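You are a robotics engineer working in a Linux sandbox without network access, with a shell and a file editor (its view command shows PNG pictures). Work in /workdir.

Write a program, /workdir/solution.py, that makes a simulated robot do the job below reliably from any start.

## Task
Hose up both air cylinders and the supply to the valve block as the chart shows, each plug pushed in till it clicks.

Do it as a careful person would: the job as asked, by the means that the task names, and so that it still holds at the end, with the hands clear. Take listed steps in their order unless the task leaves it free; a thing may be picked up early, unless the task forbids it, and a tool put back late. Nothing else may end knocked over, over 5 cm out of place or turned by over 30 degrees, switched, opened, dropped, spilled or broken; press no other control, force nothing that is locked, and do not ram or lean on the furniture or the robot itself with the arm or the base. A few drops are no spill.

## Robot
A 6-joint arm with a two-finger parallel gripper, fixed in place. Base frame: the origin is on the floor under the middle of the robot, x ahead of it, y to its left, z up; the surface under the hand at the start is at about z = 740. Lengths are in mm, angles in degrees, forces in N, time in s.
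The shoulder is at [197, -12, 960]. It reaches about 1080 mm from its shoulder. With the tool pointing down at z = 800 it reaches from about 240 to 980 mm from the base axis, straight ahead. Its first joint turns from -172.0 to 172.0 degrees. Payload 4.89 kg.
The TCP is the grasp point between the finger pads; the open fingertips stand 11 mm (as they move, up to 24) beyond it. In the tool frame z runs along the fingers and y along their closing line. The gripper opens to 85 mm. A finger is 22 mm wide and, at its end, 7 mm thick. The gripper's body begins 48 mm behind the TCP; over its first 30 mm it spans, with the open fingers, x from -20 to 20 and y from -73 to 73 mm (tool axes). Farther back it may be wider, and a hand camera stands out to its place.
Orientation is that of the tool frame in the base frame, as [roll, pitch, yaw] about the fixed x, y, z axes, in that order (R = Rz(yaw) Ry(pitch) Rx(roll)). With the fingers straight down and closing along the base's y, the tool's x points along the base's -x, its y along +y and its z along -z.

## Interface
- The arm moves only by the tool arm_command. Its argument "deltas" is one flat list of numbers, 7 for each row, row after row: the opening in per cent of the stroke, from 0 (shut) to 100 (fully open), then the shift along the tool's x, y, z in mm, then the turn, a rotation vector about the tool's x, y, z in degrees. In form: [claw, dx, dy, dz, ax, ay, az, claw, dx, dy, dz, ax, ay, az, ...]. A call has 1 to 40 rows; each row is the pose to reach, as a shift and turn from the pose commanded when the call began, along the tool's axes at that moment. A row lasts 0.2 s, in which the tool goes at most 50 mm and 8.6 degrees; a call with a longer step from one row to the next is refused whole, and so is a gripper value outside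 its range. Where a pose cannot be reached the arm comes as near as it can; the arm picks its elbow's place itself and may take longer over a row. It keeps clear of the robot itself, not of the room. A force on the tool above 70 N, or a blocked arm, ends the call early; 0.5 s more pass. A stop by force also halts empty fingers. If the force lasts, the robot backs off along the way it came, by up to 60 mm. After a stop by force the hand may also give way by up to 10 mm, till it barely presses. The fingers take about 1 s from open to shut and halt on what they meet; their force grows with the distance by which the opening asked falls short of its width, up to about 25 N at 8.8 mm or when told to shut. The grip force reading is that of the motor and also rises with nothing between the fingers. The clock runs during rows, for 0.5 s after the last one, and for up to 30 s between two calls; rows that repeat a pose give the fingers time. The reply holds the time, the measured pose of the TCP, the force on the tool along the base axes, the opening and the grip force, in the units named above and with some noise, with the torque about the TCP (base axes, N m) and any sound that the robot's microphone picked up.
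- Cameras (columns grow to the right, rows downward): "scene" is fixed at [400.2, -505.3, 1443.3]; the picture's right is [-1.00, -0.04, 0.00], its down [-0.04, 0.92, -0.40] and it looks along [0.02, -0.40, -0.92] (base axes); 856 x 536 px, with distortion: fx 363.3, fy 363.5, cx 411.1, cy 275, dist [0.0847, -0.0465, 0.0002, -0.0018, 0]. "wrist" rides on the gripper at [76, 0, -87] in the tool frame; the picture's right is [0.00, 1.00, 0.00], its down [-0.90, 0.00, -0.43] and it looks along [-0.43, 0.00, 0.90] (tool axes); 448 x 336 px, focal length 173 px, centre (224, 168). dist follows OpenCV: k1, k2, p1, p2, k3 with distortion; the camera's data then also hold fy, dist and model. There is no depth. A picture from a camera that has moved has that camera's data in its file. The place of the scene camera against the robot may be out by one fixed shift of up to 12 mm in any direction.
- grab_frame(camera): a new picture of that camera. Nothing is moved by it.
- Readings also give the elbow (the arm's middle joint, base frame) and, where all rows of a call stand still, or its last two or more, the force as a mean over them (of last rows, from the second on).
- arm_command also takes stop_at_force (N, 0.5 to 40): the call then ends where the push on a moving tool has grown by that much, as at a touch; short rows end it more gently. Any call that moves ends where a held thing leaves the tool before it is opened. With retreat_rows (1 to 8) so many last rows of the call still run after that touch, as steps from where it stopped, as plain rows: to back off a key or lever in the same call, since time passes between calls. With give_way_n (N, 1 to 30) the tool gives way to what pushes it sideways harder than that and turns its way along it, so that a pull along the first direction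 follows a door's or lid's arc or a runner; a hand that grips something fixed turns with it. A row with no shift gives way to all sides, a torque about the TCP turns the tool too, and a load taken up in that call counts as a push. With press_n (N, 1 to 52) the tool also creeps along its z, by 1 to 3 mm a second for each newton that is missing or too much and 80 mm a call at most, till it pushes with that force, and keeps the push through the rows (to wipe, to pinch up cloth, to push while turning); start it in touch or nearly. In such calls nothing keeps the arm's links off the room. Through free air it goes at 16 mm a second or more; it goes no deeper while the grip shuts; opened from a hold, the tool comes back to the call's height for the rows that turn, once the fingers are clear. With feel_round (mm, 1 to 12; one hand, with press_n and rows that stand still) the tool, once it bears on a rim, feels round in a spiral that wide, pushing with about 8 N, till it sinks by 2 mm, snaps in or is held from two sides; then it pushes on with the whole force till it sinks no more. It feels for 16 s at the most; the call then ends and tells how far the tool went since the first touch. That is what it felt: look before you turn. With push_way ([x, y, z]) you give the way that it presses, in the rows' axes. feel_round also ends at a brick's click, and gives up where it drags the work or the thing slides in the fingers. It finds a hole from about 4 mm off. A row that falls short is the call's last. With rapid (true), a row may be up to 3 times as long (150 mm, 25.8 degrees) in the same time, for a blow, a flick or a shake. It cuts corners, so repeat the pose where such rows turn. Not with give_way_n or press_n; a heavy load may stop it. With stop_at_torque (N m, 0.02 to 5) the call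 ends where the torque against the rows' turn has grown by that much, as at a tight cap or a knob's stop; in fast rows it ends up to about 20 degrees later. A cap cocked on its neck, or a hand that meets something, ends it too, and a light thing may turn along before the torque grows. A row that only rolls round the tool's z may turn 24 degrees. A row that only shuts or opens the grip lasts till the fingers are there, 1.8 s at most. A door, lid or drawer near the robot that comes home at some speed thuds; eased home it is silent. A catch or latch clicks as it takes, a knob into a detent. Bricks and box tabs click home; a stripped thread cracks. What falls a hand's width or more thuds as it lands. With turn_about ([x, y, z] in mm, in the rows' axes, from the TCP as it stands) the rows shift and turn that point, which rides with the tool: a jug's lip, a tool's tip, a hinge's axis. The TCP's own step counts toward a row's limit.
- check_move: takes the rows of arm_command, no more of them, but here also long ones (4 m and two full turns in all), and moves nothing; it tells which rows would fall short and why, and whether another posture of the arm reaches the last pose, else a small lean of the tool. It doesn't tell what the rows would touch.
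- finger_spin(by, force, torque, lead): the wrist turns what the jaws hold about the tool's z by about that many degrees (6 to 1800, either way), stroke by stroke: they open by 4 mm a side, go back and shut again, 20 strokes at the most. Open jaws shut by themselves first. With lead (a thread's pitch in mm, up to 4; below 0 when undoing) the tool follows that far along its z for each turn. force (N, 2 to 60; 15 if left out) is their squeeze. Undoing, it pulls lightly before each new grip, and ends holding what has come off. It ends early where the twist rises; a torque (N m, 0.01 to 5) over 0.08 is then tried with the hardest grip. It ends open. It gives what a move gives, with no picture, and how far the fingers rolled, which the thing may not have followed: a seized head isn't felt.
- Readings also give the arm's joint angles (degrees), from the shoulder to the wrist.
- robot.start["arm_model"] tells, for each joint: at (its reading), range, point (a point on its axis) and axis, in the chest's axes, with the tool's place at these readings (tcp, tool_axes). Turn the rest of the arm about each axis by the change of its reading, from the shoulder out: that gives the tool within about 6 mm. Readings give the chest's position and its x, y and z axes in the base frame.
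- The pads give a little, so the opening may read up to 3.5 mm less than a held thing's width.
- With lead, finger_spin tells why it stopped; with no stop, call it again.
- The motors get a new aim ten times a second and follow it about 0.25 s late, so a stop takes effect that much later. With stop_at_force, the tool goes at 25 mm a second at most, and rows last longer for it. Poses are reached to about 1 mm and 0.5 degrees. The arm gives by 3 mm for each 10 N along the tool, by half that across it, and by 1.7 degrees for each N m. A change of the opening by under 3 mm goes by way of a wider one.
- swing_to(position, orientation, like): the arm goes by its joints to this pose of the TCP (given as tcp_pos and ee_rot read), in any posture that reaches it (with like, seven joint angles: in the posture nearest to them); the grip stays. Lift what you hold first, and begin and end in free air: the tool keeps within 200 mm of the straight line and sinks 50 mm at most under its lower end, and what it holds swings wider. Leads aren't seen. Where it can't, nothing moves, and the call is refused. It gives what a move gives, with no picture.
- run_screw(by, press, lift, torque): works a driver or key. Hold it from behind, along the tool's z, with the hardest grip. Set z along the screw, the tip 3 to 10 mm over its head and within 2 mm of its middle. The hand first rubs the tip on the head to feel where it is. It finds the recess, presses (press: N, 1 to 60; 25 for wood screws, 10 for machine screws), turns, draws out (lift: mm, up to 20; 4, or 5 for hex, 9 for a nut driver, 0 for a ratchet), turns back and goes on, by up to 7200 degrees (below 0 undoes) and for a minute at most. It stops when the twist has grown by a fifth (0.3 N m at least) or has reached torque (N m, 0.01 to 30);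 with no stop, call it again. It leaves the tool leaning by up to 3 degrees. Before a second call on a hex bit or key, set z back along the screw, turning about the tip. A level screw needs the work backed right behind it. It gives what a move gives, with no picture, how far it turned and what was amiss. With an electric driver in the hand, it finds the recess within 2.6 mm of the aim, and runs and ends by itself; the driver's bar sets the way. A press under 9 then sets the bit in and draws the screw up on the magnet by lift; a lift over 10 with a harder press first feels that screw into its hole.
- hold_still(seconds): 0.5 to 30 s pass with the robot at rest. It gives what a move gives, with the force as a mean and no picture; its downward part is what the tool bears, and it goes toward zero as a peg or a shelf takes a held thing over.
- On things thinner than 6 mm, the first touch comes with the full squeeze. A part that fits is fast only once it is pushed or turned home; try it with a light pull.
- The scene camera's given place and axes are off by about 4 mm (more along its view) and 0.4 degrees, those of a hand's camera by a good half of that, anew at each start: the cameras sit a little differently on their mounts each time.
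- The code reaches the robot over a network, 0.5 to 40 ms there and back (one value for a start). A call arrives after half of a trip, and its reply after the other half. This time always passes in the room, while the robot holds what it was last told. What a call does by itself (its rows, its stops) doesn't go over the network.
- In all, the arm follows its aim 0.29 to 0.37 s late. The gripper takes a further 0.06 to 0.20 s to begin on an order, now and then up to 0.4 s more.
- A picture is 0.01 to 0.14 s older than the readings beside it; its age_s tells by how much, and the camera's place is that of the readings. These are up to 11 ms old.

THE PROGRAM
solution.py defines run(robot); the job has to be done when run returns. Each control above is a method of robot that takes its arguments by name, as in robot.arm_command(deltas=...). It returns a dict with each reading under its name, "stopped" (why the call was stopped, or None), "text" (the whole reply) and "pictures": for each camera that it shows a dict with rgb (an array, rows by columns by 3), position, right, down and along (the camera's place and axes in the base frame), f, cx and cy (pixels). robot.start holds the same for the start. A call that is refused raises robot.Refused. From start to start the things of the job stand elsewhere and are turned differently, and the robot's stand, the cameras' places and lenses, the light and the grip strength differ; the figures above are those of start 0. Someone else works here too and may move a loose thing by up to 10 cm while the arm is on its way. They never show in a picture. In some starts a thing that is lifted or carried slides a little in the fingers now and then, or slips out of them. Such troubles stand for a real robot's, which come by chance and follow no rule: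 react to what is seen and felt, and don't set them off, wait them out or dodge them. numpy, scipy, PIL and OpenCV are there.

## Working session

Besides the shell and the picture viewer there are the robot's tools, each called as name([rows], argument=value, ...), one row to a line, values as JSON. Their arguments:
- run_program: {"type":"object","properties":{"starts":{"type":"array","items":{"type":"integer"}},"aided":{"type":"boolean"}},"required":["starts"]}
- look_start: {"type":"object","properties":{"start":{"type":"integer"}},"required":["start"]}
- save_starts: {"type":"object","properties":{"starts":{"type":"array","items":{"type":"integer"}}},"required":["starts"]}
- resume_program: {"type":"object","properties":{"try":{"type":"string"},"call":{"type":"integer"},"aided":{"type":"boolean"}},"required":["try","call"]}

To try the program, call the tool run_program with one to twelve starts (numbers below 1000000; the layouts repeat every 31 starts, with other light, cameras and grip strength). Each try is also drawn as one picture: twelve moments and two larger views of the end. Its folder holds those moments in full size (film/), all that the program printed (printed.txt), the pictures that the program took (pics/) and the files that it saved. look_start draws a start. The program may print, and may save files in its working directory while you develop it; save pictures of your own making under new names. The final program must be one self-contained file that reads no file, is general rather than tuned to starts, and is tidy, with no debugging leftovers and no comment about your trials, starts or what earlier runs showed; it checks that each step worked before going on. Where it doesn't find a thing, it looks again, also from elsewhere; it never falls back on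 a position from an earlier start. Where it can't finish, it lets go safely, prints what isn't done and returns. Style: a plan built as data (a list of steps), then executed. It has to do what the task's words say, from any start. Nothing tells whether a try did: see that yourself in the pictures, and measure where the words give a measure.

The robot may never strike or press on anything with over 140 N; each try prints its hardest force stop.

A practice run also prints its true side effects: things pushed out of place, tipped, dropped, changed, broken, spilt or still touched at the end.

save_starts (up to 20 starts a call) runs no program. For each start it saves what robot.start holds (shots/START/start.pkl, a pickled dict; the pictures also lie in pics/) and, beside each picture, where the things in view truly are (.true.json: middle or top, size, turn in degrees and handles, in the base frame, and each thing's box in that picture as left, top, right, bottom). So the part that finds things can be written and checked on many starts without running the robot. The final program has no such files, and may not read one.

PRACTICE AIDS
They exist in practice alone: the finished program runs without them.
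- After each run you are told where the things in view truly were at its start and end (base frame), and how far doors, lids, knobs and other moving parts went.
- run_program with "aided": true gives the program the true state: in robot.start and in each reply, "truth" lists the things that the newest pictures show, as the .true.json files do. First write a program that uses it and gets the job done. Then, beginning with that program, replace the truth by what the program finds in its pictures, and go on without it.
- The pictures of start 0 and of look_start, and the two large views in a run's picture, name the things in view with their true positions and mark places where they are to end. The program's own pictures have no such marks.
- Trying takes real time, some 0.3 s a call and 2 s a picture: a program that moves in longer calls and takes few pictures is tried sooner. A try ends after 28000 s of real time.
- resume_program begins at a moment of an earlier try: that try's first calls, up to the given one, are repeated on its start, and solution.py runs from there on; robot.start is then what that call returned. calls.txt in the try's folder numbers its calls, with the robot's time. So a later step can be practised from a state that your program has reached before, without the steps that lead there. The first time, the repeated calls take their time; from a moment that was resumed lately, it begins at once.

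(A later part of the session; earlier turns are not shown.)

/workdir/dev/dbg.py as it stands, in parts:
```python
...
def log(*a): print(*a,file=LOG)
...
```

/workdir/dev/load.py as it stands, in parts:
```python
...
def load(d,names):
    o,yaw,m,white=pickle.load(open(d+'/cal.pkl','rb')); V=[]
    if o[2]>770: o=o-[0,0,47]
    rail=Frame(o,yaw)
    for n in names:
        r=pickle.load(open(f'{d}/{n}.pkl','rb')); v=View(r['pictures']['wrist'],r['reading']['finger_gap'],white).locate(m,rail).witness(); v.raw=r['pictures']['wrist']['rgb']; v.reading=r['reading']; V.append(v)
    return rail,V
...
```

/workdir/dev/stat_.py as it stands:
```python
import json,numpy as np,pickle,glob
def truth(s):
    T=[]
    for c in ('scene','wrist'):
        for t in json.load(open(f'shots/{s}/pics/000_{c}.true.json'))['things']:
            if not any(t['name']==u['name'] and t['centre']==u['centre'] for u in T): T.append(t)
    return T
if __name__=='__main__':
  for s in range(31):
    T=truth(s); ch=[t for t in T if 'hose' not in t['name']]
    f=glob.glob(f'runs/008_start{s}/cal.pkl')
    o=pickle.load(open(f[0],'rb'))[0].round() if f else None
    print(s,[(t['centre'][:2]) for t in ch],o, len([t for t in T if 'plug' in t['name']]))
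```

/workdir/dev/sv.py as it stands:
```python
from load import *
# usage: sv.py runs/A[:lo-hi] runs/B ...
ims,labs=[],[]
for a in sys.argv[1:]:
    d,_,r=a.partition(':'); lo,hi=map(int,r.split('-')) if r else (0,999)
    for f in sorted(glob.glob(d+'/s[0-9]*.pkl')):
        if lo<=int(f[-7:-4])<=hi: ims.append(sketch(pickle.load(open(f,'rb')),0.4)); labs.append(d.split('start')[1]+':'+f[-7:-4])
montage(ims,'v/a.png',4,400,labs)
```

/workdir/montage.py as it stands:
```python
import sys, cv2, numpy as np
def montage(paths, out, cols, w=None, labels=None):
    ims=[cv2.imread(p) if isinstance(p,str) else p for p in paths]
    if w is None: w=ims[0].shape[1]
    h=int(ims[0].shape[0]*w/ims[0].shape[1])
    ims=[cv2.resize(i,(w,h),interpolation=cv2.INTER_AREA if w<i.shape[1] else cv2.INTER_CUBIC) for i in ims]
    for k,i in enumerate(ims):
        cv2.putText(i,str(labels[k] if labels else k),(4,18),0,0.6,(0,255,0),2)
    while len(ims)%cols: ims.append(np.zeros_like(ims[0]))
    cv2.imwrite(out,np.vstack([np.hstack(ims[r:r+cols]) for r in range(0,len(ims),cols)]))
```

```bash
cd /workdir && grep -E '^[=!]|^> (shift|press_again|plug_in)|^    \[' runs/012_start125/log.txt | grep -v -E '^! (plug_in|shift)' | cut -c1-190 | grep -v '^> plug_in' | head -90; python3 dev/sv.py runs/012_start125:0-260
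```

```text
    [] {'b': 10.5, 'y': 9.1, 'r': 11.4} 10 
= pick_first_end Pick(Plug(blue [37.1 86.5  7.4] y176 r2.7 s0.96) cylinder A1 Grip(Pose[25.2 87.4 24.7][175.8   0.    0. ] gap 27 cost 0 shove 0) lane 130)
    [] {'b': 11.1, 'y': 11.1, 'r': 11.1} 10 10.4
= pick_second_end Pick(Plug(blue [-77.9 171.5   8. ] y-3 r3.4 s0.95) valve A1 Grip(Pose[-66.7 157.8  24.7][-3.5  0.   0. ] gap 27 cost 56 shove 13) lane None)
! take something is in the fingers' way pics 34-33
    [] {'b': 10.7, 'y': 3.6, 'r': 11.2} 11 10.5
= pick_second_end Pick(Plug(blue [-78.8 163.7   8.7] y-1 r1.0 s0.96) valve A1 None lane None)
> shift Pick(Plug(blue [-78.8 163.7   8.7] y-1 r1.0 s0.96) valve A1 None lane None) [call 110]
= plan_shift Shift(Grip(Pose[ 61.7 143.5  34.5][-15.9 -10.   10. ] gap 18 cost 100 shove 0) w6 to Pose[ 77.2 165.1  34. ][-42. -10.  10.])
    [('y', 12.5, True)] {'b': 11.0, 'y': 7.3, 'r': 11.0} 10 10.4
= pick_second_end Pick(Plug(blue [-58.2 180.6  13.9] y4 r2.4 s0.96) valve A1 Grip(Pose[-38.4 186.7  36.4][  4.  20. -12.] gap 27 cost 122 shove 0) lane None)
    [] {'b': 10.8, 'y': 9.2, 'r': 11.0} 11 13.6 10.4
> press_again Plug(blue [68.  13.6 47. ] y90 r0.0 s1.00) [call 184]
    [] {'b': 10.5, 'y': 8.4, 'r': 10.7} 10 9.2 10.2
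= pick_first_end Pick(Plug(blue [23.2 37.   7.7] y-2 r2.9 s0.91) valve A2 Grip(Pose[35.3 40.7 27.3][ -1.6   0.  -12. ] gap 27 cost 60 shove 0) lane 140)
! push_home the plug did not go in pics 78-85
    [] {'b': 11.4, 'y': 8.6, 'r': 10.9} 10 9.2 10.5
= pick_first_end Pick(Plug(blue [ -3.8 137.9   7.6] y176 r0.5 s0.96) valve A2 Grip(Pose[-15.7 138.8  24.7][175.5   0.    0. ] gap 20 cost 12 shove 0) lane 140)
    [] {'b': 11.0, 'y': 8.8, 'r': 10.9} 10 9.2 10.5 10.0
= pick_second_end Pick(Plug(blue [-273.7  218.     7.8] y346 r1.1 s0.95) cylinder A2 Grip(Pose[-265.3  202.4   24.7][-14.4   0.    0. ] gap 20 cost 52 shove 13) lane None)
    [] {'b': 11.4, 'y': 8.5, 'r': 11.1} 10 9.2 10.5 10.1 10.1
= pick_first_end Pick(Plug(yellow [349.  151.    7.7] y181 r1.4 s0.98) cylinder B1 Grip(Pose[333.8 150.6  26.2][181.5  10.    0. ] gap 27 cost 10 shove 0) lane 240)
    [] {'b': 11.4, 'y': 9.5, 'r': 10.5} 10 8.9 10.5 10.0 9.8 8.9
= pick_second_end Pick(Plug(yellow [-90.5 252.4   8.1] y351 r-0.7 s0.97) valve B1 Grip(Pose[-78.7 250.5  24.7][-9.  0.  0.] gap 27 cost 0 shove 0) lane None)
! bring_round it slipped out of the fingers pics 138-137
    [] {'b': 11.4, 'y': 9.9, 'r': 10.6} 10 8.8 10.4 10.1 9.9 8.8
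= pick_second_end Pick(Plug(yellow [-90.1 238.4   7.7] y355 r0.8 s0.98) valve B1 Grip(Pose[-78.2 237.5  24.7][-4.5  0.   0. ] gap 27 cost 0 shove 0) lane None)
    [] {'b': 11.6, 'y': 9.5, 'r': 10.4} 10 8.8 10.2 10.1 9.9 8.9 8.6
= pick_first_end Pick(Plug(yellow [-322.3  241.6    7.7] y348 r1.4 s0.96) cylinder B2 Grip(Pose[-306.4  225.    27. ][-11.7  20.    0. ] gap 27 cost 75 shove 13) lane 220)
! take something is in the fingers' way pics 163-162
    [] {'b': 11.4, 'y': 9.9, 'r': 10.9} 12 9.0 10.2 10.0 10.0 9.5 9.0
= pick_first_end Pick(Plug(yellow [-325.2  229.     6.5] y353 r2.6 s0.97) cylinder B2 Grip(Pose[-307.5  213.9   27. ][-6.7 20.   0. ] gap 23 cost 79 shove 13) lane 220)
! take something is in the fingers' way pics 175-174
    [] {'b': 11.4, 'y': 9.2, 'r': 10.7} 10 9.0 10.4 10.1 9.8 8.8 8.9
= pick_first_end Pick(Plug(yellow [124.  132.4   7.9] y165 r-1.9 s0.78) cylinder B2 None lane 220)
> shift Pick(Plug(yellow [124.  132.4   7.9] y165 r-1.9 s0.78) cylinder B2 None lane 220) [call 609]
= plan_shift None
    [] {'b': 11.4, 'y': 9.6, 'r': 10.6} 10 9.1 10.4 9.9 9.8 9.1 9.0
= pick_first_end Pick(Plug(yellow [123.9 132.5   7.8] y165 r1.1 s0.80) cylinder B2 None lane 220)
> shift Pick(Plug(yellow [123.9 132.5   7.8] y165 r1.1 s0.80) cylinder B2 None lane 220) [call 627]
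= plan_shift Shift(Grip(Pose[-45.9 173.4  31.5][169.1   0.    0. ] gap 18 cost 44 shove 0) w6 to Pose[-72.7 195.9  31.5][189.1   0.    0. ])
! take the fingers did not close on the right thing pics 193-192
    [] {'b': 11.4, 'y': 7.9, 'r': 10.7} 11 9.0 10.0 10.0 9.9 9.2 9.1
= pick_first_end Pick(Plug(yellow [-325.1  229.1    7.2] y354 r3.6 s0.97) cylinder B2 None lane 220)
> shift Pick(Plug(yellow [-325.1  229.1    7.2] y354 r3.6 s0.97) cylinder B2 None lane 220) [call 653]
= plan_shift Shift(Grip(Pose[-307.7  214.    27. ][173.5 -20.    0. ] gap 23 cost 73 shove 13) w15 to Pose[-290.2  183.7   27. ][173.5 -20.    0. ])
! take something is in the fingers' way pics 202-201
    [] {'b': 11.3, 'y': 9.3, 'r': 10.8} 10 8.9 10.2 9.9 10.0 9.1 8.6
= pick_first_end Pick(Plug(yellow [124.  132.3   7.8] y165 r-1.0 s0.81) cylinder B2 None lane 220)
> shift Pick(Plug(yellow [124.  132.3   7.8] y165 r-1.0 s0.81) cylinder B2 None lane 220) [call 677]
= plan_shift None
    [] {'b': 11.4, 'y': 9.5, 'r': 10.8} 10 9.0 10.5 10.1 9.9 8.8 8.9
= pick_first_end Pick(Plug(yellow [124.1 132.3   7.7] y165 r-2.9 s0.80) cylinder B2 None lane 220)
> shift Pick(Plug(yellow [124.1 132.3   7.7] y165 r-2.9 s0.80) cylinder B2 None lane 220) [call 695]
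= plan_shift None
    [] {'b': 11.4, 'y': 9.4, 'r': 10.6} 10 8.9 10.4 9.9 10.0 9.0 9.1
= pick_first_end Pick(Plug(yellow [-325.1  229.     7.3] y353 r3.4 s0.97) cylinder B2 None lane 220)
> shift Pick(Plug(yellow [-325.1  229.     7.3] y353 r3.4 s0.97) cylinder B2 None lane 220) [call 713]
= plan_shift Shift(Grip(Pose[-307.8  213.9   27. ][-6.5 20.   0. ] gap 23 cost 72 shove 13) w15 to Pose[-301.8  179.4   27. ][-6.5 20.   0. ])
! take something is in the fingers' way pics 229-228
    [] {'b': 11.7, 'y': 9.6, 'r': 10.6} 10 8.8 10.2 9.9 10.0 9.2 9.0
= pick_first_end Pick(Plug(yellow [124.1 132.4   7.9] y164 r-1.5 s0.82) cylinder B2 None lane 220)
> shift Pick(Plug(yellow [124.1 132.4   7.9] y164 r-1.5 s0.82) cylinder B2 None lane 220) [call 737]
= plan_shift None
    [] {'b': 11.3, 'y': 9.6, 'r': 10.9} 11 9.1 10.4 9.9 9.9 8.8 9.0
= pick_first_end Pick(Plug(red [283.5 109.    8. ] y167 r-0.7 s0.98) supply P Grip(Pose[271.8 111.7  24.7][167.2   0.    0. ] gap 27 cost 0 shove 0) lane 160)
    [('y', 9.0, True)] {'b': 11.5, 'y': 7.9, 'r': 11.0} 11 9.1 10.2 9.8 9.9 9.2 8.8 9.4
= pick_second_end Pick(Plug(red [-168.3  184.9    8. ] y357 r0.3 s0.96) valve P Grip(Pose[-157.   171.2   24.7][-3.3  0.   0. ] gap 23 cost 32 shove 13) lane None)
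    [] {'b': 11.5, 'y': 9.8, 'r': 11.5} 10 9.0 10.5 10.1 9.9 9.0 8.9 9.2 9.4
= pick_first_end Pick(Plug(yellow [-324.6  231.2    7.4] y349 r0.0 s0.98) cylinder B2 Grip(Pose[-312.8  229.    24.7][-10.7   0.    0. ] gap 27 cost 0 shove 0) lane 240)
    [] {'b': 11.4, 'y': 11.4, 'r': 11.2} 12 9.0 10.4 10.1 9.9 9.0 8.6 9.6 9.1 9.1
= pick_second_end Pick(Plug(yellow [ 95.7 241.6   8.2] y187 r-0.8 s0.98) valve B2 Grip(Pose[ 83.8 240.   24.7][187.3   0.    0. ] gap 27 cost 0 shove 0) lane None)
    [] {'b': 11.7, 'y': 11.5, 'r': 11.2} 10 8.9 10.2 10.1 9.9 9.0 8.9 10.1 9.2 9.1 9.4
```

View /workdir/v/a.png

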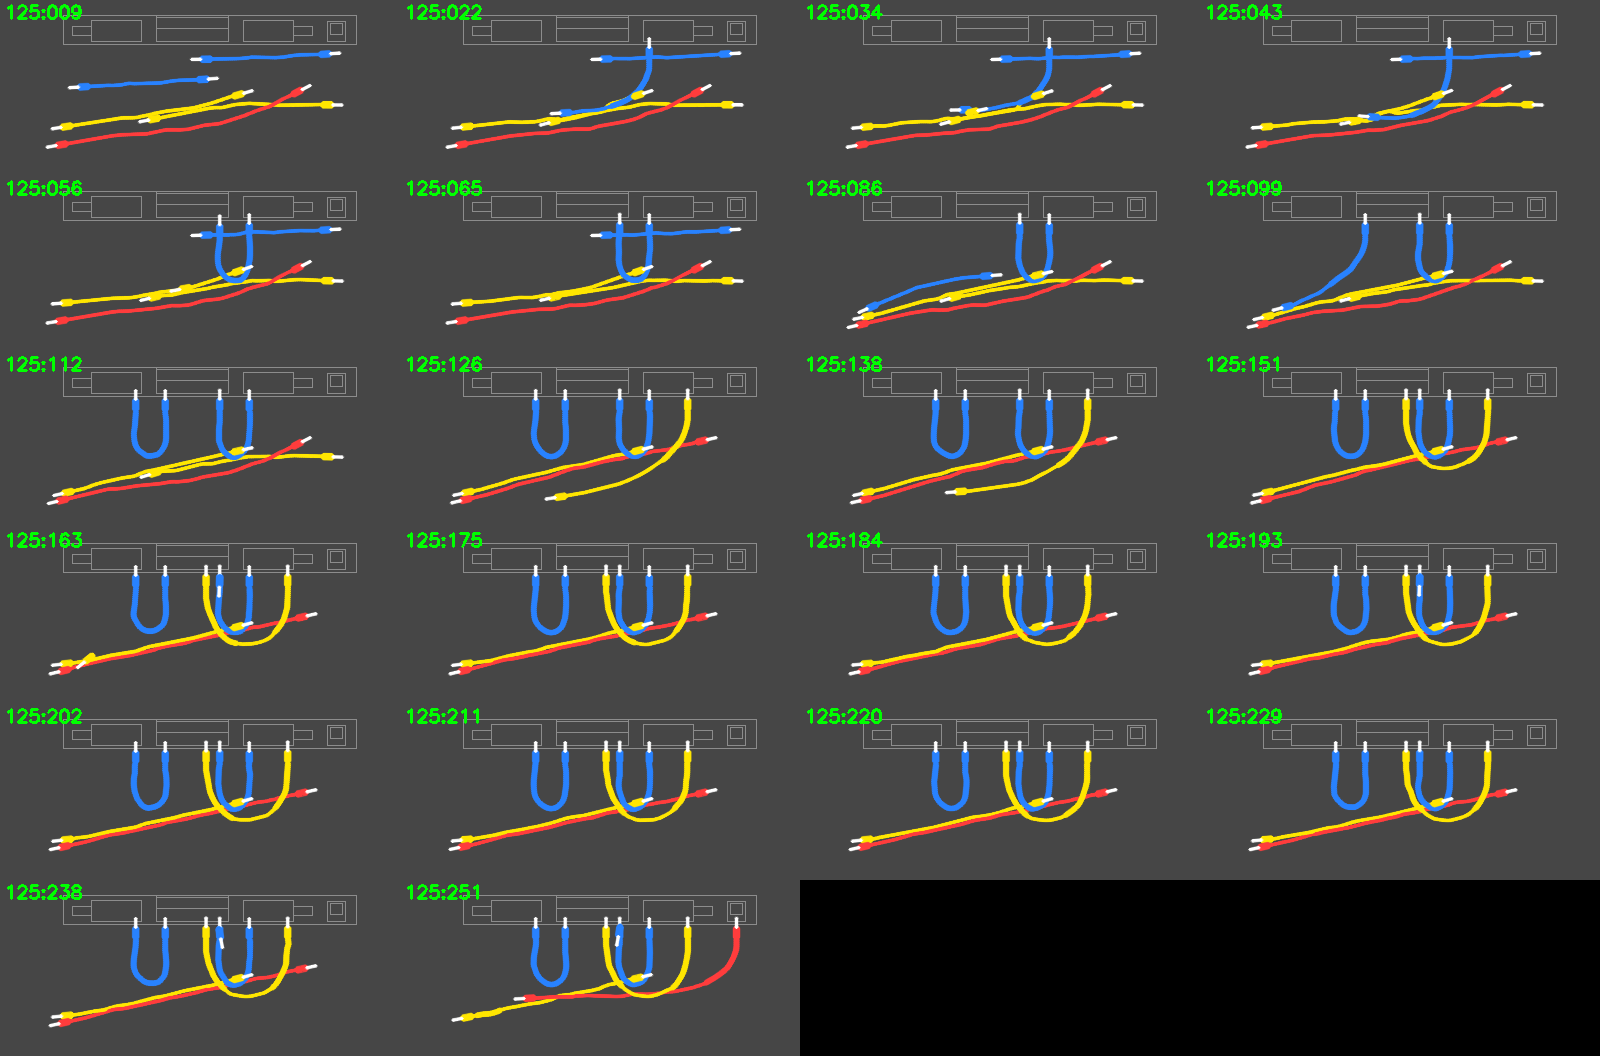

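```bash
cd /workdir; python3 - <<'E'
import glob,re
for d in sorted(glob.glob('runs/012_*')):
    L=open(d+'/log.txt').read().split('\n')
    for i,l in enumerate(L):
        if l.startswith('> take') and ('shove 0)' not in l):
            print(d[-3:],l[:150])
            j=i+1
            while L[j].startswith('    #'): 
                if j>i+1: print(L[j][:170])
                j+=1
            print('   ',L[j][:80])
E
```

```text
124 > take Grip(Pose[342.8  64.1  26.2][185.7  10.    0. ] gap 27 cost 28 shove 7) 15.0 [call 160]
    #162 t279 Pose[340.1  56.7  49.4][185.6  10.1  -0.2] F [0.2 1.1 0.4] gap 27.3   
    #163 t279 Pose[338.4  56.3  50.2][185.6   9.9   0.2] F [-0.2 -0.9 -0.9] gap 27.3   
    #164 t282 Pose[342.8  63.2  25.5][186.   10.   -0.2] F [0.2 0.5 0.7] gap 27.3   {'stop_at_force': 6}
    #165 t283 Pose[342.8  63.2  25.5][185.5  10.   -0.2] F [ 0.3  0.4 -0.4] gap 27.3   
    #166 t284 Pose[342.8  63.1  26. ][185.5  10.   -0.1] F [-0.  -0.6  0.7] gap 14.6   
    < take Pose[342.8  63.2  25.5][185.5  10.   -0.2] 
124 > take Grip(Pose[-97.  205.8  24.7][-5.5  0.   0. ] gap 20 cost 41 shove 7) 15.0 [call 396]
    #398 t700 Pose[-96.4 212.9  49.6][-5.1  0.2 -0.1] F [ 0.  -0.1 -0.4] gap 20.1   
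    #399 t702 Pose[-95.2 205.7  24.9][-5.6  0.2 -0.1] F [ 0.1  0.1 -0.3] gap 20.1   {'stop_at_force': 6}
    #400 t703 Pose[-96.5 206.1  24.6][-5.6 -0.4  0.3] F [-0.4 -0.3 -0.7] gap 20.1   
    #401 t704 Pose[-96.5 206.1  24.7][-5.6 -0.4  0.3] F [-0.1 -0.5  0.4] gap 14.9   
    < take Pose[-96.5 206.1  24.6][-5.6 -0.4  0.3] 
124 > take Grip(Pose[-149.   208.    24.7][5.5 0.  0. ] gap 27 cost 47 shove 13) 15.0 [call 536]
    #538 t945 Pose[-147.3  195.1   49.4][ 5.3 -0.2 -0.1] F [ 0.8 -0.2 -0.6] gap 25.8   
    #539 t948 Pose[-150.2  208.2   25.1][5.8 0.2 0.2] F [0.4 0.7 0. ] gap 25.8   {'stop_at_force': 6}
    #540 t949 Pose[-149.1  208.    25. ][ 5.3 -0.2  0. ] F [-0.4  0.4  0.5] gap 25.8   
    #541 t950 Pose[-149.1  208.    25. ][ 5.3 -0.2  0. ] F [-0.   0.1  0. ] gap 15.0   
    < take Pose[-149.1  208.    25. ][ 5.3 -0.2  0. ] 
125 > take Grip(Pose[-66.9 157.9  24.7][-3.7  0.   0. ] gap 27 cost 56 shove 13) 15.0 [call 87]
    #89 t143 Pose[-65.9 169.9  48.8][-3.8  0.2 -0. ] F [0.  0.3 0.1] gap 27.3   
    #90 t144 Pose[-66.1 171.   50.2][-3.8 -0.3 -0. ] F [ 1.   0.3 -0.8] gap 27.3   
    #91 t147 Pose[-67.4 156.6  28.4][-3.3  0.2  0.1] F [ 0.7 -1.   2.2] gap 27.3 stopped in row 13: the force on the tool changed by as much as was asked; the commanded p
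    ! take something is in the fingers' way pics 34-33
125 > take Grip(Pose[-265.7  202.4   24.7][-14.5   0.    0. ] gap 20 cost 51 shove 13) 15.0 [call 388]
    #390 t649 Pose[-264.   200.4   25.3][-14.5   0.    0. ] F [ 0.1  0.3 -0.5] gap 20.5   {'stop_at_force': 6}
    #391 t650 Pose[-266.1  203.2   25.4][-14.5   0.    0. ] F [ 0.   0.2 -0.4] gap 20.5   
    #392 t651 Pose[-266.1  203.2   25.4][-14.5   0.    0. ] F [ 0.1 -0.1  0.2] gap 17.2   
    < take Pose[-266.1  203.2   25.4][-14.5   0.    0. ] 
125 > take Grip(Pose[-306.7  225.1   27. ][-13.4  20.    0. ] gap 27 cost 78 shove 13) 15.0 [call 558]
    #560 t936 Pose[-295.9  235.5   49.4][-13.6  20.    0.1] F [-0.1  0.1  0.3] gap 27.1   
    #561 t939 Pose[-304.8  220.9   34.6][-13.1  20.    0.2] F [-0.2 -0.1  1. ] gap 27.1 stopped in row 12: the force on the tool changed by as much as was asked; the comm
    ! take something is in the fingers' way pics 163-162
125 > take Grip(Pose[-308.1  214.    27. ][-7.6 20.   0. ] gap 23 cost 75 shove 13) 15.0 [call 586]
    #588 t979 Pose[-296.9  226.1   50.8][-7.6 20.   0.1] F [-0.  -0.5  0. ] gap 22.6   
    #589 t979 Pose[-297.9  226.1   49.6][-7.6 20.   0.1] F [-0.6  0.3 -0.5] gap 22.6   
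    #590 t981 Pose[-302.8  226.4   35.2][-7.6 20.   0.1] F [ 0.1 -0.7  3.1] gap 22.6 stopped in row 6: the force on the tool changed by as much as was asked; the commande
    ! take something is in the fingers' way pics 175-174
125 > take Grip(Pose[-307.7  214.    27. ][173.5 -20.    0. ] gap 23 cost 73 shove 13) 15.0 [call 654]
    #656 t1086 Pose[-297.8  226.2   51.3][173.1 -20.2   0.1] F [-0.2  0.  -0.1] gap 23.2   
    #657 t1086 Pose[-297.6  225.3   50.2][173.6 -20.2   0.1] F [-0.6  0.   0. ] gap 23.2   
    #658 t1088 Pose[-303.4  226.3   35.4][173.6 -19.8  -0.1] F [ 0.4 -0.9  4.7] gap 23.2 stopped in row 7: the force on the tool changed by as much as was asked; the comm
    ! take something is in the fingers' way pics 202-201
125 > take Grip(Pose[-307.8  213.9   27. ][-6.5 20.   0. ] gap 23 cost 72 shove 13) 15.0 [call 714]
    #716 t1176 Pose[-298.1  224.8   50. ][-6.2 19.9 -0.3] F [-0.3  0.3  0.2] gap 23.5   
    #717 t1177 Pose[-297.9  225.9   50.5][-6.8 19.9  0.2] F [-0.7 -0.6 -0.6] gap 23.5   
    #718 t1179 Pose[-302.8  227.1   35.4][-6.2 19.9 -0.3] F [ 0.6 -0.7  2.5] gap 23.5 stopped in row 7: the force on the tool changed by as much as was asked; the command
    ! take something is in the fingers' way pics 229-228
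125 > take Grip(Pose[-156.7  170.6   24.7][-3.2  0.   0. ] gap 23 cost 32 shove 13) 15.0 [call 812]
    #814 t1355 Pose[-156.1  183.2   49.2][-3.3  0.2 -0. ] F [ 0.3 -0.7  0.1] gap 22.9   
    #815 t1358 Pose[-156.8  170.9   25.7][-2.8 -0.3  0. ] F [-0.2 -0.2 -0.4] gap 22.9   {'stop_at_force': 6}
    #816 t1359 Pose[-156.8  171.    24.7][-3.3  0.2 -0. ] F [-0.6 -0.2 -0.3] gap 22.9   
    #817 t1360 Pose[-156.8  171.    24.7][-3.3  0.2 -0. ] F [ 0.4  0.  -0. ] gap 15.0   
    < take Pose[-156.8  171.    24.7][-3.3  0.2 -0. ] 
127 > take Grip(Pose[-270.9  175.2   24.7][-13.4   0.    0. ] gap 23 cost 56 shove 13) 15.0 [call 182]
    #184 t328 Pose[-268.3  189.    49.1][-13.6   0.    0.1] F [ 0.1 -0.3 -0.9] gap 23.6   
    #185 t329 Pose[-268.1  187.9   49.1][-13.5  -0.    0.1] F [-1.   0.6 -0.1] gap 23.6   
    #186 t333 Pose[-270.8  175.3   24.9][-13.5  -0.2  -0.4] F [-0.7  0.5  0.5] gap 23.6   {'stop_at_force': 6}
    #187 t334 Pose[-270.8  175.4   24.9][-13.5  -0.2  -0.3] F [-0.3  0.5  0.1] gap 14.8   
    < take Pose[-270.8  175.3   24.9][-13.5  -0.2  -0.4] 
130 > take Grip(Pose[ 70.5 161.8  24.7][182.7   0.    0. ] gap 20 cost 55 shove 13) 15.0 [call 84]
    #86 t140 Pose[ 70.3 173.8  49.5][182.5   0.   -0. ] F [ 0.3 -0.2  0.5] gap 19.8   
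    #87 t141 Pose[ 69.3 174.2  49.3][182.5   0.   -0. ] F [-0.1  0.6  0.8] gap 19.8   
    #88 t144 Pose[ 70.1 162.9  24.3][183.   0.   0.] F [0.6 0.2 0.3] gap 19.8   {'stop_at_force': 6}
    #89 t145 Pose[ 71.  161.3  24.5][182.5   0.    0. ] F [-0.5  0.6  0.3] gap 19.8   
    #90 t146 Pose[ 71.  161.3  24.5][182.5   0.    0. ] F [-0.1  0.  -0.1] gap 14.8   
    < take Pose[ 71.  161.3  24.5][182.5   0.    0. ] 
130 > take Grip(Pose[273.9 171.2  24.7][183.4   0.    0. ] gap 20 cost 47 shove 13) 15.0 [call 178]
    #180 t297 Pose[272.9 184.7  49. ][183.4   0.   -0.2] F [ 0.2  0.6 -0.4] gap 20.5   
    #181 t300 Pose[274.  172.6  34.8][183.4  -0.1   0.3] F [-0.6  0.3 -0.4] gap 20.5 stopped in row 11: the force on the tool changed by as much as was asked; the command
    ! take something is in the fingers' way pics 60-59
130 > take Grip(Pose[272.7 169.   24.7][185.2   0.    0. ] gap 20 cost 24 shove 7) 15.0 [call 206]
    #208 t340 Pose[273.  176.1  49.6][184.9  -0.2   0.3] F [ 0.3 -0.1 -0.2] gap 20.3   
    #209 t341 Pose[271.6 175.3  49.7][185.4   0.3   0.4] F [-0.5 -0.4  0.7] gap 20.3   
    #210 t343 Pose[272.6 170.   25.6][184.9   0.   -0.2] F [0.9 0.  0.1] gap 20.3   {'stop_at_force': 6}
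    #211 t344 Pose[272.3 168.8  24.6][185.4   0.   -0.2] F [-0.5 -0.  -0.8] gap 20.3   
    #212 t346 Pose[272.3 168.8  24.5][185.4   0.   -0.2] F [ 0.2  0.3 -0.1] gap 14.9   
    < take Pose[272.3 168.8  24.6][185.4   0.   -0.2] 
131 > take Grip(Pose[ 74.5 133.6  24.7][174.1   0.    0. ] gap 23 cost 55 shove 13) 15.0 [call 88]
    #90 t137 Pose[ 75.2 145.6  49.1][174.2   0.1   0. ] F [0.7 0.3 0.1] gap 22.6   
    #91 t138 Pose[ 75.5 146.7  49.9][173.7   0.1   0. ] F [-0.3  0.5 -0.3] gap 22.6   
    #92 t142 Pose[ 74.2 131.9  29.4][174.2   0.   -0.1] F [ 0.1 -0.7  1. ] gap 22.6 stopped in row 13: the force on the tool changed by as much as was asked; the commande
    ! take something is in the fingers' way pics 34-33
131 > take Grip(Pose[ 68.5 122.9  24.7][170.2   0.    0. ] gap 20 cost 50 shove 13) 15.0 [call 117]
    #119 t179 Pose[ 69.9 135.3  50. ][170.1   0.    0.2] F [0.8 0.7 0.4] gap 19.9   
    #120 t180 Pose[ 71.  136.   50.1][170.2   0.1  -0.3] F [-1.1 -0.3  0.4] gap 19.9   
    #121 t183 Pose[ 67.9 120.2  29.5][170.2   0.    0.1] F [1.6 0.7 0.3] gap 19.9 stopped in row 13: the force on the tool changed by as much as was asked; the commanded 
    ! take something is in the fingers' way pics 46-45
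131 > take Grip(Pose[ 65.9 111.   24.7][163.5   0.    0. ] gap 20 cost 37 shove 13) 15.0 [call 146]
    #148 t221 Pose[ 70.  123.7  49.8][163.3   0.1  -0.1] F [-0.  -0.1 -0.3] gap 20.1   
    #149 t225 Pose[ 67.7 110.   25.6][163.3   0.1  -0.1] F [ 0.1  0.2 -0.1] gap 20.1   {'stop_at_force': 6}
    #150 t225 Pose[ 66.5 110.1  24.7][163.9  -0.5   0.3] F [0.2 0.2 0.1] gap 20.1   
    #151 t226 Pose[ 67.  111.2  24.4][163.8  -0.5   0.3] F [ 0.2 -0.1 -0.1] gap 14.5   
    < take Pose[ 66.5 110.1  24.7][163.9  -0.5   0.3] 
131 > take Grip(Pose[270.2 168.7  26.2][186.7  10.    0. ] gap 23 cost 72 shove 13) 15.0 [call 241]
    #243 t391 Pose[263.7 181.4  50.8][186.9  10.2  -0.1] F [ 0.3 -0.   0.2] gap 23.1   
    #244 t394 Pose[269.3 169.8  27. ][186.4  10.    0.3] F [-0.2 -0.1  2. ] gap 23.2   {'stop_at_force': 6}
    #245 t395 Pose[269.6 168.8  25.9][186.9   9.8  -0.4] F [ 0.7  0.6 -0.3] gap 23.2   
    #246 t400 Pose[269.5 168.9  27.4][186.9  10.2  -0.2] F [ 0.2 -0.   1.2] gap 22.3   
    #247 t402 Pose[269.4 168.9  26.1][186.8  10.2  -0.2] F [-0.2  0.   0.2] gap 23.5   
    ! take the fingers did not close on the right thing pics 85-84
131 > take Grip(Pose[274.4 154.2  24.7][181.5   0.    0. ] gap 23 cost 64 shove 13) 15.0 [call 272]
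    #274 t439 Pose[275.2 167.2  49.3][181.4   0.    0.1] F [-0.7  0.3 -0.5] gap 22.8   
    #275 t439 Pose[273.9 167.4  49.5][181.4   0.    0.1] F [ 1.1 -0.2  0.2] gap 22.8   
    #276 t442 Pose[274.8 149.2  33.7][181.4   0.2  -0.4] F [ 0.1 -0.2  2.2] gap 22.8 stopped in row 12: the force on the tool changed by as much as was asked; the command
    ! take something is in the fingers' way pics 97-96
131 > take Grip(Pose[276.3 155.1  24.7][182.5   0.    0. ] gap 23 cost 52 shove 13) 15.0 [call 301]
    #303 t479 Pose[275.6 167.8  49.7][182.6  -0.2  -0.5] F [-0.2 -0.8  1.4] gap 23.5   
    #304 t482 Pose[276.5 155.6  25.1][182.6  -0.1   0.2] F [ 1.3 -0.1 -0.4] gap 23.5   {'stop_at_force': 6}
    #305 t488 Pose[276.7 155.3  26.4][182.5  -0.1   0.2] F [-0.1 -0.2  2.4] gap 22.0   
    #306 t489 Pose[276.1 155.9  25. ][182.5   0.3   0.3] F [-0.   0.   0.8] gap 23.7   
    ! take the fingers did not close on the right thing pics 109-108
131 > take Grip(Pose[277.  141.2  24.7][175.8   0.    0. ] gap 23 cost 57 shove 13) 15.0 [call 331]
    #333 t528 Pose[275.2 138.5  32.9][175.7  -0.1  -0.1] F [ 0.5 -0.3  1.5] gap 22.8 stopped in row 13: the force on the tool changed by as much as was asked; the command
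    ! take something is in the fingers' way pics 121-120
131 > take Grip(Pose[ 89.4 203.4  24.7][174.8   0.    0. ] gap 27 cost 14 shove 7) 15.0 [call 504]
    #506 t806 Pose[ 88.8 196.3  49.5][175.2   0.2  -0. ] F [-0.9  0.1  0.1] gap 27.1   
    #507 t809 Pose[ 89.1 205.3  26.2][174.7  -0.3  -0.2] F [-0.3  0.9  0.5] gap 27.1   {'stop_at_force': 6}
    #508 t810 Pose[ 89.3 202.9  25.3][174.7   0.1   0.5] F [ 0.1 -0.8 -0.4] gap 27.1   
    #509 t811 Pose[ 89.3 202.9  25.3][174.7   0.1   0.5] F [-0.1 -0.1 -0. ] gap 14.9   
    < take Pose[ 89.3 202.9  25.3][174.7   0.1   0.5] 
131 > take Grip(Pose[-90.5 228.3  24.7][-2.8  0.   0. ] gap 23 cost 20 shove 7) 15.0 [call 598]
    #600 t973 Pose[-91.2 220.6  50. ][-2.9 -0.1 -0.1] F [-0.5 -0.4 -0.4] gap 22.8   
    #601 t974 Pose[-90.9 221.7  48.6][-2.5  0.4  0.1] F [-0.8 -0.4  0.2] gap 22.8   
    #602 t976 Pose[-90.7 227.9  24.7][-2.5 -0.1 -0.1] F [-0.3  0.5  0.4] gap 22.8   {'stop_at_force': 6}
    #603 t978 Pose[-90.7 228.   24.7][-3.  -0.1 -0.1] F [-0.  -0.3  0.1] gap 15.0   
    < take Pose[-90.7 227.9  24.7][-2.5 -0.1 -0.1] 
134 > take Grip(Pose[277.9 176.9  24.7][182.8   0.    0. ] gap 20 cost 42 shove 13) 15.0 [call 178]
    #180 t306 Pose[277.7 190.   48.8][182.6   0.1   0. ] F [-0.4  1.2 -0.5] gap 20.3   
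    #181 t309 Pose[277.9 175.9  24.9][183.1   0.1   0. ] F [ 0.9  0.3 -0.1] gap 20.3   {'stop_at_force': 6}
    #182 t310 Pose[277.1 176.7  24.8][183.1   0.1   0. ] F [ 0.1 -0.5  0.5] gap 20.3   
    #183 t311 Pose[277.1 176.7  24.8][183.1   0.1   0. ] F [-0.  -0.1 -0. ] gap 16.6   
    < take Pose[277.1 176.7  24.8][183.1   0.1   0. ] 
134 > take Grip(Pose[103.5 180.   24.7][171.4   0.    0. ] gap 20 cost 25 shove 7) 15.0 [call 491]
    #493 t856 Pose[101.9 172.5  50.5][171.2   0.1  -0.4] F [0.4 0.5 1.3] gap 20.0   
    #494 t857 Pose[102.4 173.7  49.3][171.2   0.1   0.2] F [ 0.1  0.4 -0.1] gap 20.0   
    #495 t860 Pose[102.5 178.9  25.7][171.7  -0.3  -0.1] F [ 0.2 -0.3  0.6] gap 20.0   {'stop_at_force': 6}
    #496 t861 Pose[103.8 180.5  25. ][171.2   0.1   0.2] F [-0.2  0.3  0.8] gap 20.0   
    #497 t862 Pose[103.8 180.5  25.1][171.2   0.1   0.2] F [0.  0.1 0.3] gap 14.9   
    < take Pose[103.8 180.5  25. ][171.2   0.1   0.2] 
135 > take Grip(Pose[-36.8 222.7  24.7][-28.8   0.    0. ] gap 23 cost 35 shove 13) 15.0 [call 86]
    #88 t140 Pose[-30.6 234.3  50.3][-29.1  -0.2  -0. ] F [ 1.1  1.3 -0.1] gap 22.7   
    #89 t141 Pose[-30.5 234.   49.1][-28.6  -0.1   0.5] F [ 1.4  0.4 -0.6] gap 22.7   
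    #90 t144 Pose[-38.  223.3  25.3][-28.6   0.3  -0.1] F [ 0.4 -0.6  0.3] gap 22.7   {'stop_at_force': 6}
    #91 t145 Pose[-36.4 223.   25.3][-29.1  -0.2  -0. ] F [-1.1  0.4  0.2] gap 22.7   
    #92 t146 Pose[-36.3 223.   25.2][-29.1  -0.2  -0. ] F [0.1 0.2 0.2] gap 14.7   
    < take Pose[-36.4 223.   25.3][-29.1  -0.2  -0. ] 
135 > take Grip(Pose[ 40.  216.   24.7][205.5   0.    0. ] gap 27 cost 26 shove 13) 15.0 [call 174]
    #176 t289 Pose[ 34.9 228.3  48.8][205.6   0.   -0.1] F [ 0.1 -0.4 -0.9] gap 27.3   
    #177 t293 Pose[ 40.5 215.2  25.7][205.6  -0.3   0.3] F [-0.4  0.2 -0.4] gap 27.3   {'stop_at_force': 6}
    #178 t293 Pose[ 39.5 215.4  25.5][205.6   0.   -0.1] F [ 0.2 -1.2  0.6] gap 27.3   
    #179 t295 Pose[ 39.9 216.3  25.5][205.6   0.   -0.1] F [0.2 0.2 0.3] gap 14.9   
    < take Pose[ 39.5 215.4  25.5][205.6   0.   -0.1] 
```

```bash
cd /workdir && cat dev/pv.py dev/load.py && cat > dev/gv.py <<'E'
from load import *
# usage: gv.py RUN:n RUN:n ... -> centre crops, enlarged
ims,labs=[],[]
for a in sys.argv[1:]:
    d,n=a.split(':'); w=pickle.load(open('runs/%s/w%03d.pkl'%(d,int(n)),'rb'))
    im=cv2.imdecode(w['picture']['rgb'],1)[50:220,124:324]
    ims.append(cv2.resize(im,None,fx=2,fy=2,interpolation=cv2.INTER_CUBIC)); labs.append(a[9:])
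montage(ims,'v/b.png',4,400,labs)
E
python3 dev/gv.py 012_start125:33 012_start125:162 012_start125:174 012_start130:59 012_start131:33 012_start131:45 012_start131:84 012_start131:96 012_start131:108 012_start131:120 012_start125:45 012_start134:59
```

```text
from load import *
d=sys.argv[1]; N=list(map(int,sys.argv[4:]))
montage([big(view(d,n),2) for n in N],'v/b.png',int(sys.argv[2]),int(sys.argv[3]),N)
import sys,pickle,glob,json,time; sys.path.insert(0,'.'); sys.path.insert(0,'dev')
from lib import *
from montage import montage
from stat_ import truth
np.set_printoptions(precision=1, suppress=True, linewidth=170)
def load(d,names):
    o,yaw,m,white=pickle.load(open(d+'/cal.pkl','rb')); V=[]
    if o[2]>770: o=o-[0,0,47]
    rail=Frame(o,yaw)
    for n in names:
        r=pickle.load(open(f'{d}/{n}.pkl','rb')); v=View(r['pictures']['wrist'],r['reading']['finger_gap'],white).locate(m,rail).witness(); v.raw=r['pictures']['wrist']['rgb']; v.reading=r['reading']; V.append(v)
    return rail,V
def big(v,k=3): return cv2.resize(np.ascontiguousarray(v.raw[...,::-1]),None,fx=k,fy=k,interpolation=cv2.INTER_CUBIC)
def line(im,v,pts,col,k=3,w=1):
    p=(v.project(pts)+0.5)*k-0.5
    cv2.polylines(im,[np.int32(np.clip(p,-1e4,1e4)*16)],False,col,w,cv2.LINE_AA,4)
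def box(im,v,lo,hi,col=(0,255,0),k=3):
    C=np.array(list(itertools.product(*zip(lo,hi))))
    for i in range(8):
        for j in range(i):
            if (C[i]!=C[j]).sum()==1: line(im,v,C[[i,j]],col,k)
BGR={'red':(60,60,255),'yellow':(0,230,255),'blue':(255,130,40)}
def top(E,lo=0,hi=3):
    im=sum(np.clip(E.sure[c][:,:,lo:hi].max(2),0,1)[...,None]*np.array(BGR[c]) for c in COLOURS)
    return np.ascontiguousarray(np.uint8(np.clip(im,0,255)).transpose(1,0,2))
SURVEY=['a0']+['v%d'%i for i in range(7)]
def px(p): return (np.asarray(p)[...,:2]-Evidence.LOW[:2])/2
def draw(E,layouts,k=2):
    im=cv2.resize(top(E,0,3)//2,None,fx=k,fy=k,interpolation=cv2.INTER_LINEAR)
    for c,(lay,plugs,m) in layouts.items():
        for i,h in enumerate(lay):
            if h: cv2.polylines(im,[np.int32((px(h.path)+.25)*k*16)],False,BGR[c] if i==0 else (255,255,255),1,cv2.LINE_AA,4)
        for p in plugs:
            cv2.arrowedLine(im,tuple(np.int32(px(p.point(25.))*k).tolist()),tuple(np.int32(px(p.point(-25.))*k).tolist()),(0,255,0),1,cv2.LINE_AA,0,0.2)
    return im
def view(d,n):
    r=pickle.load(open(f'{d}/w{n:03d}.pkl','rb')); p=r['picture']; p['rgb']=cv2.imdecode(p['rgb'],1)
    v=View(p,r['gap'],r['white']).locate(r['mount'],Frame(*r['frame'])); v.raw=p['rgb']; v.meta=r
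    return v
def sketch(S,k=0.6):
    im=np.full((int(440*k),int(1000*k),3),70,np.uint8)
    f=lambda p:np.int32((np.asarray(p)[...,:2]+(480,110))*k*16)
    for lo,hi in FIXTURES: cv2.rectangle(im,tuple(f(lo).tolist()),tuple(f(hi).tolist()),(140,140,140),1,8,4)
    segs=[(a[2],c,a,b) for c,P in S['hoses'] for a,b in zip(P,P[1:])]
    for z,c,a,b in sorted(segs,key=lambda s:s[0]):
        cv2.line(im,tuple(f(a).tolist()),tuple(f(b).tolist()),BGR[c],2 if z<14 else 4,cv2.LINE_AA,4)
    for c,m,y,r,s in S['plugs']:
        cv2.line(im,tuple(f(m).tolist()),tuple(f(m+22*bearing(y)).tolist()),BGR[c],int(13*k),cv2.LINE_AA,4)
        cv2.line(im,tuple(f(m-3*bearing(y)).tolist()),tuple(f(m-25*bearing(y)).tolist()),(255,255,255),int(7*k),cv2.LINE_AA,4)
    return im
class FakeRobot:
    def __init__(s,k=0): s.start=pickle.load(open(f'shots/{k}/start.pkl','rb'))
def replay(d,n):
    S=pickle.load(open(f'{d}/s{n:03d}.pkl','rb')); V=[view(d,k) for k in range(S['pics'][0],S['pics'][1]+1)]
    job=Job(FakeRobot()); job.arm.frame=Frame(*V[0].meta['frame']); job.mount=V[0].meta['mount']; job.white=V[0].meta['white']
    job.scene=Scene.seen_in([v.witness() for v in V])
    return job,job.scene,V
def fmt(x):
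    if isinstance(x,Pose): return 'Pose%s%s'%(x.place,x.angles)
    if isinstance(x,Plug): return 'Plug(%s %s y%.0f r%.1f s%.2f)'%(x.colour,x.middle,x.yaw,x.rise,x.score)
    if isinstance(x,Grip): return 'Grip(%s gap %.0f cost %.0f shove %.0f)'%(fmt(x.pose),x.gap,x.cost,np.linalg.norm(x.shove))
    if isinstance(x,Pick): return 'Pick(%s %s %s lane %s)'%(fmt(x.plug),x.port,fmt(x.grip),x.lay and x.lay.lane)
    if isinstance(x,Shift): return 'Shift(%s w%.0f to %s)'%(fmt(x.grip),x.width,fmt(x.goal))
    if isinstance(x,Hose): return 'Hose(%.1f)'%x.cost
    if isinstance(x,(tuple,list)): return '('+', '.join(map(fmt,x))+')'
    if isinstance(x,np.ndarray) and x.ndim==2: return 'curve to %s'%x[-1,:2]
    if isinstance(x,float): return '%.1f'%x
    return str(x)
```

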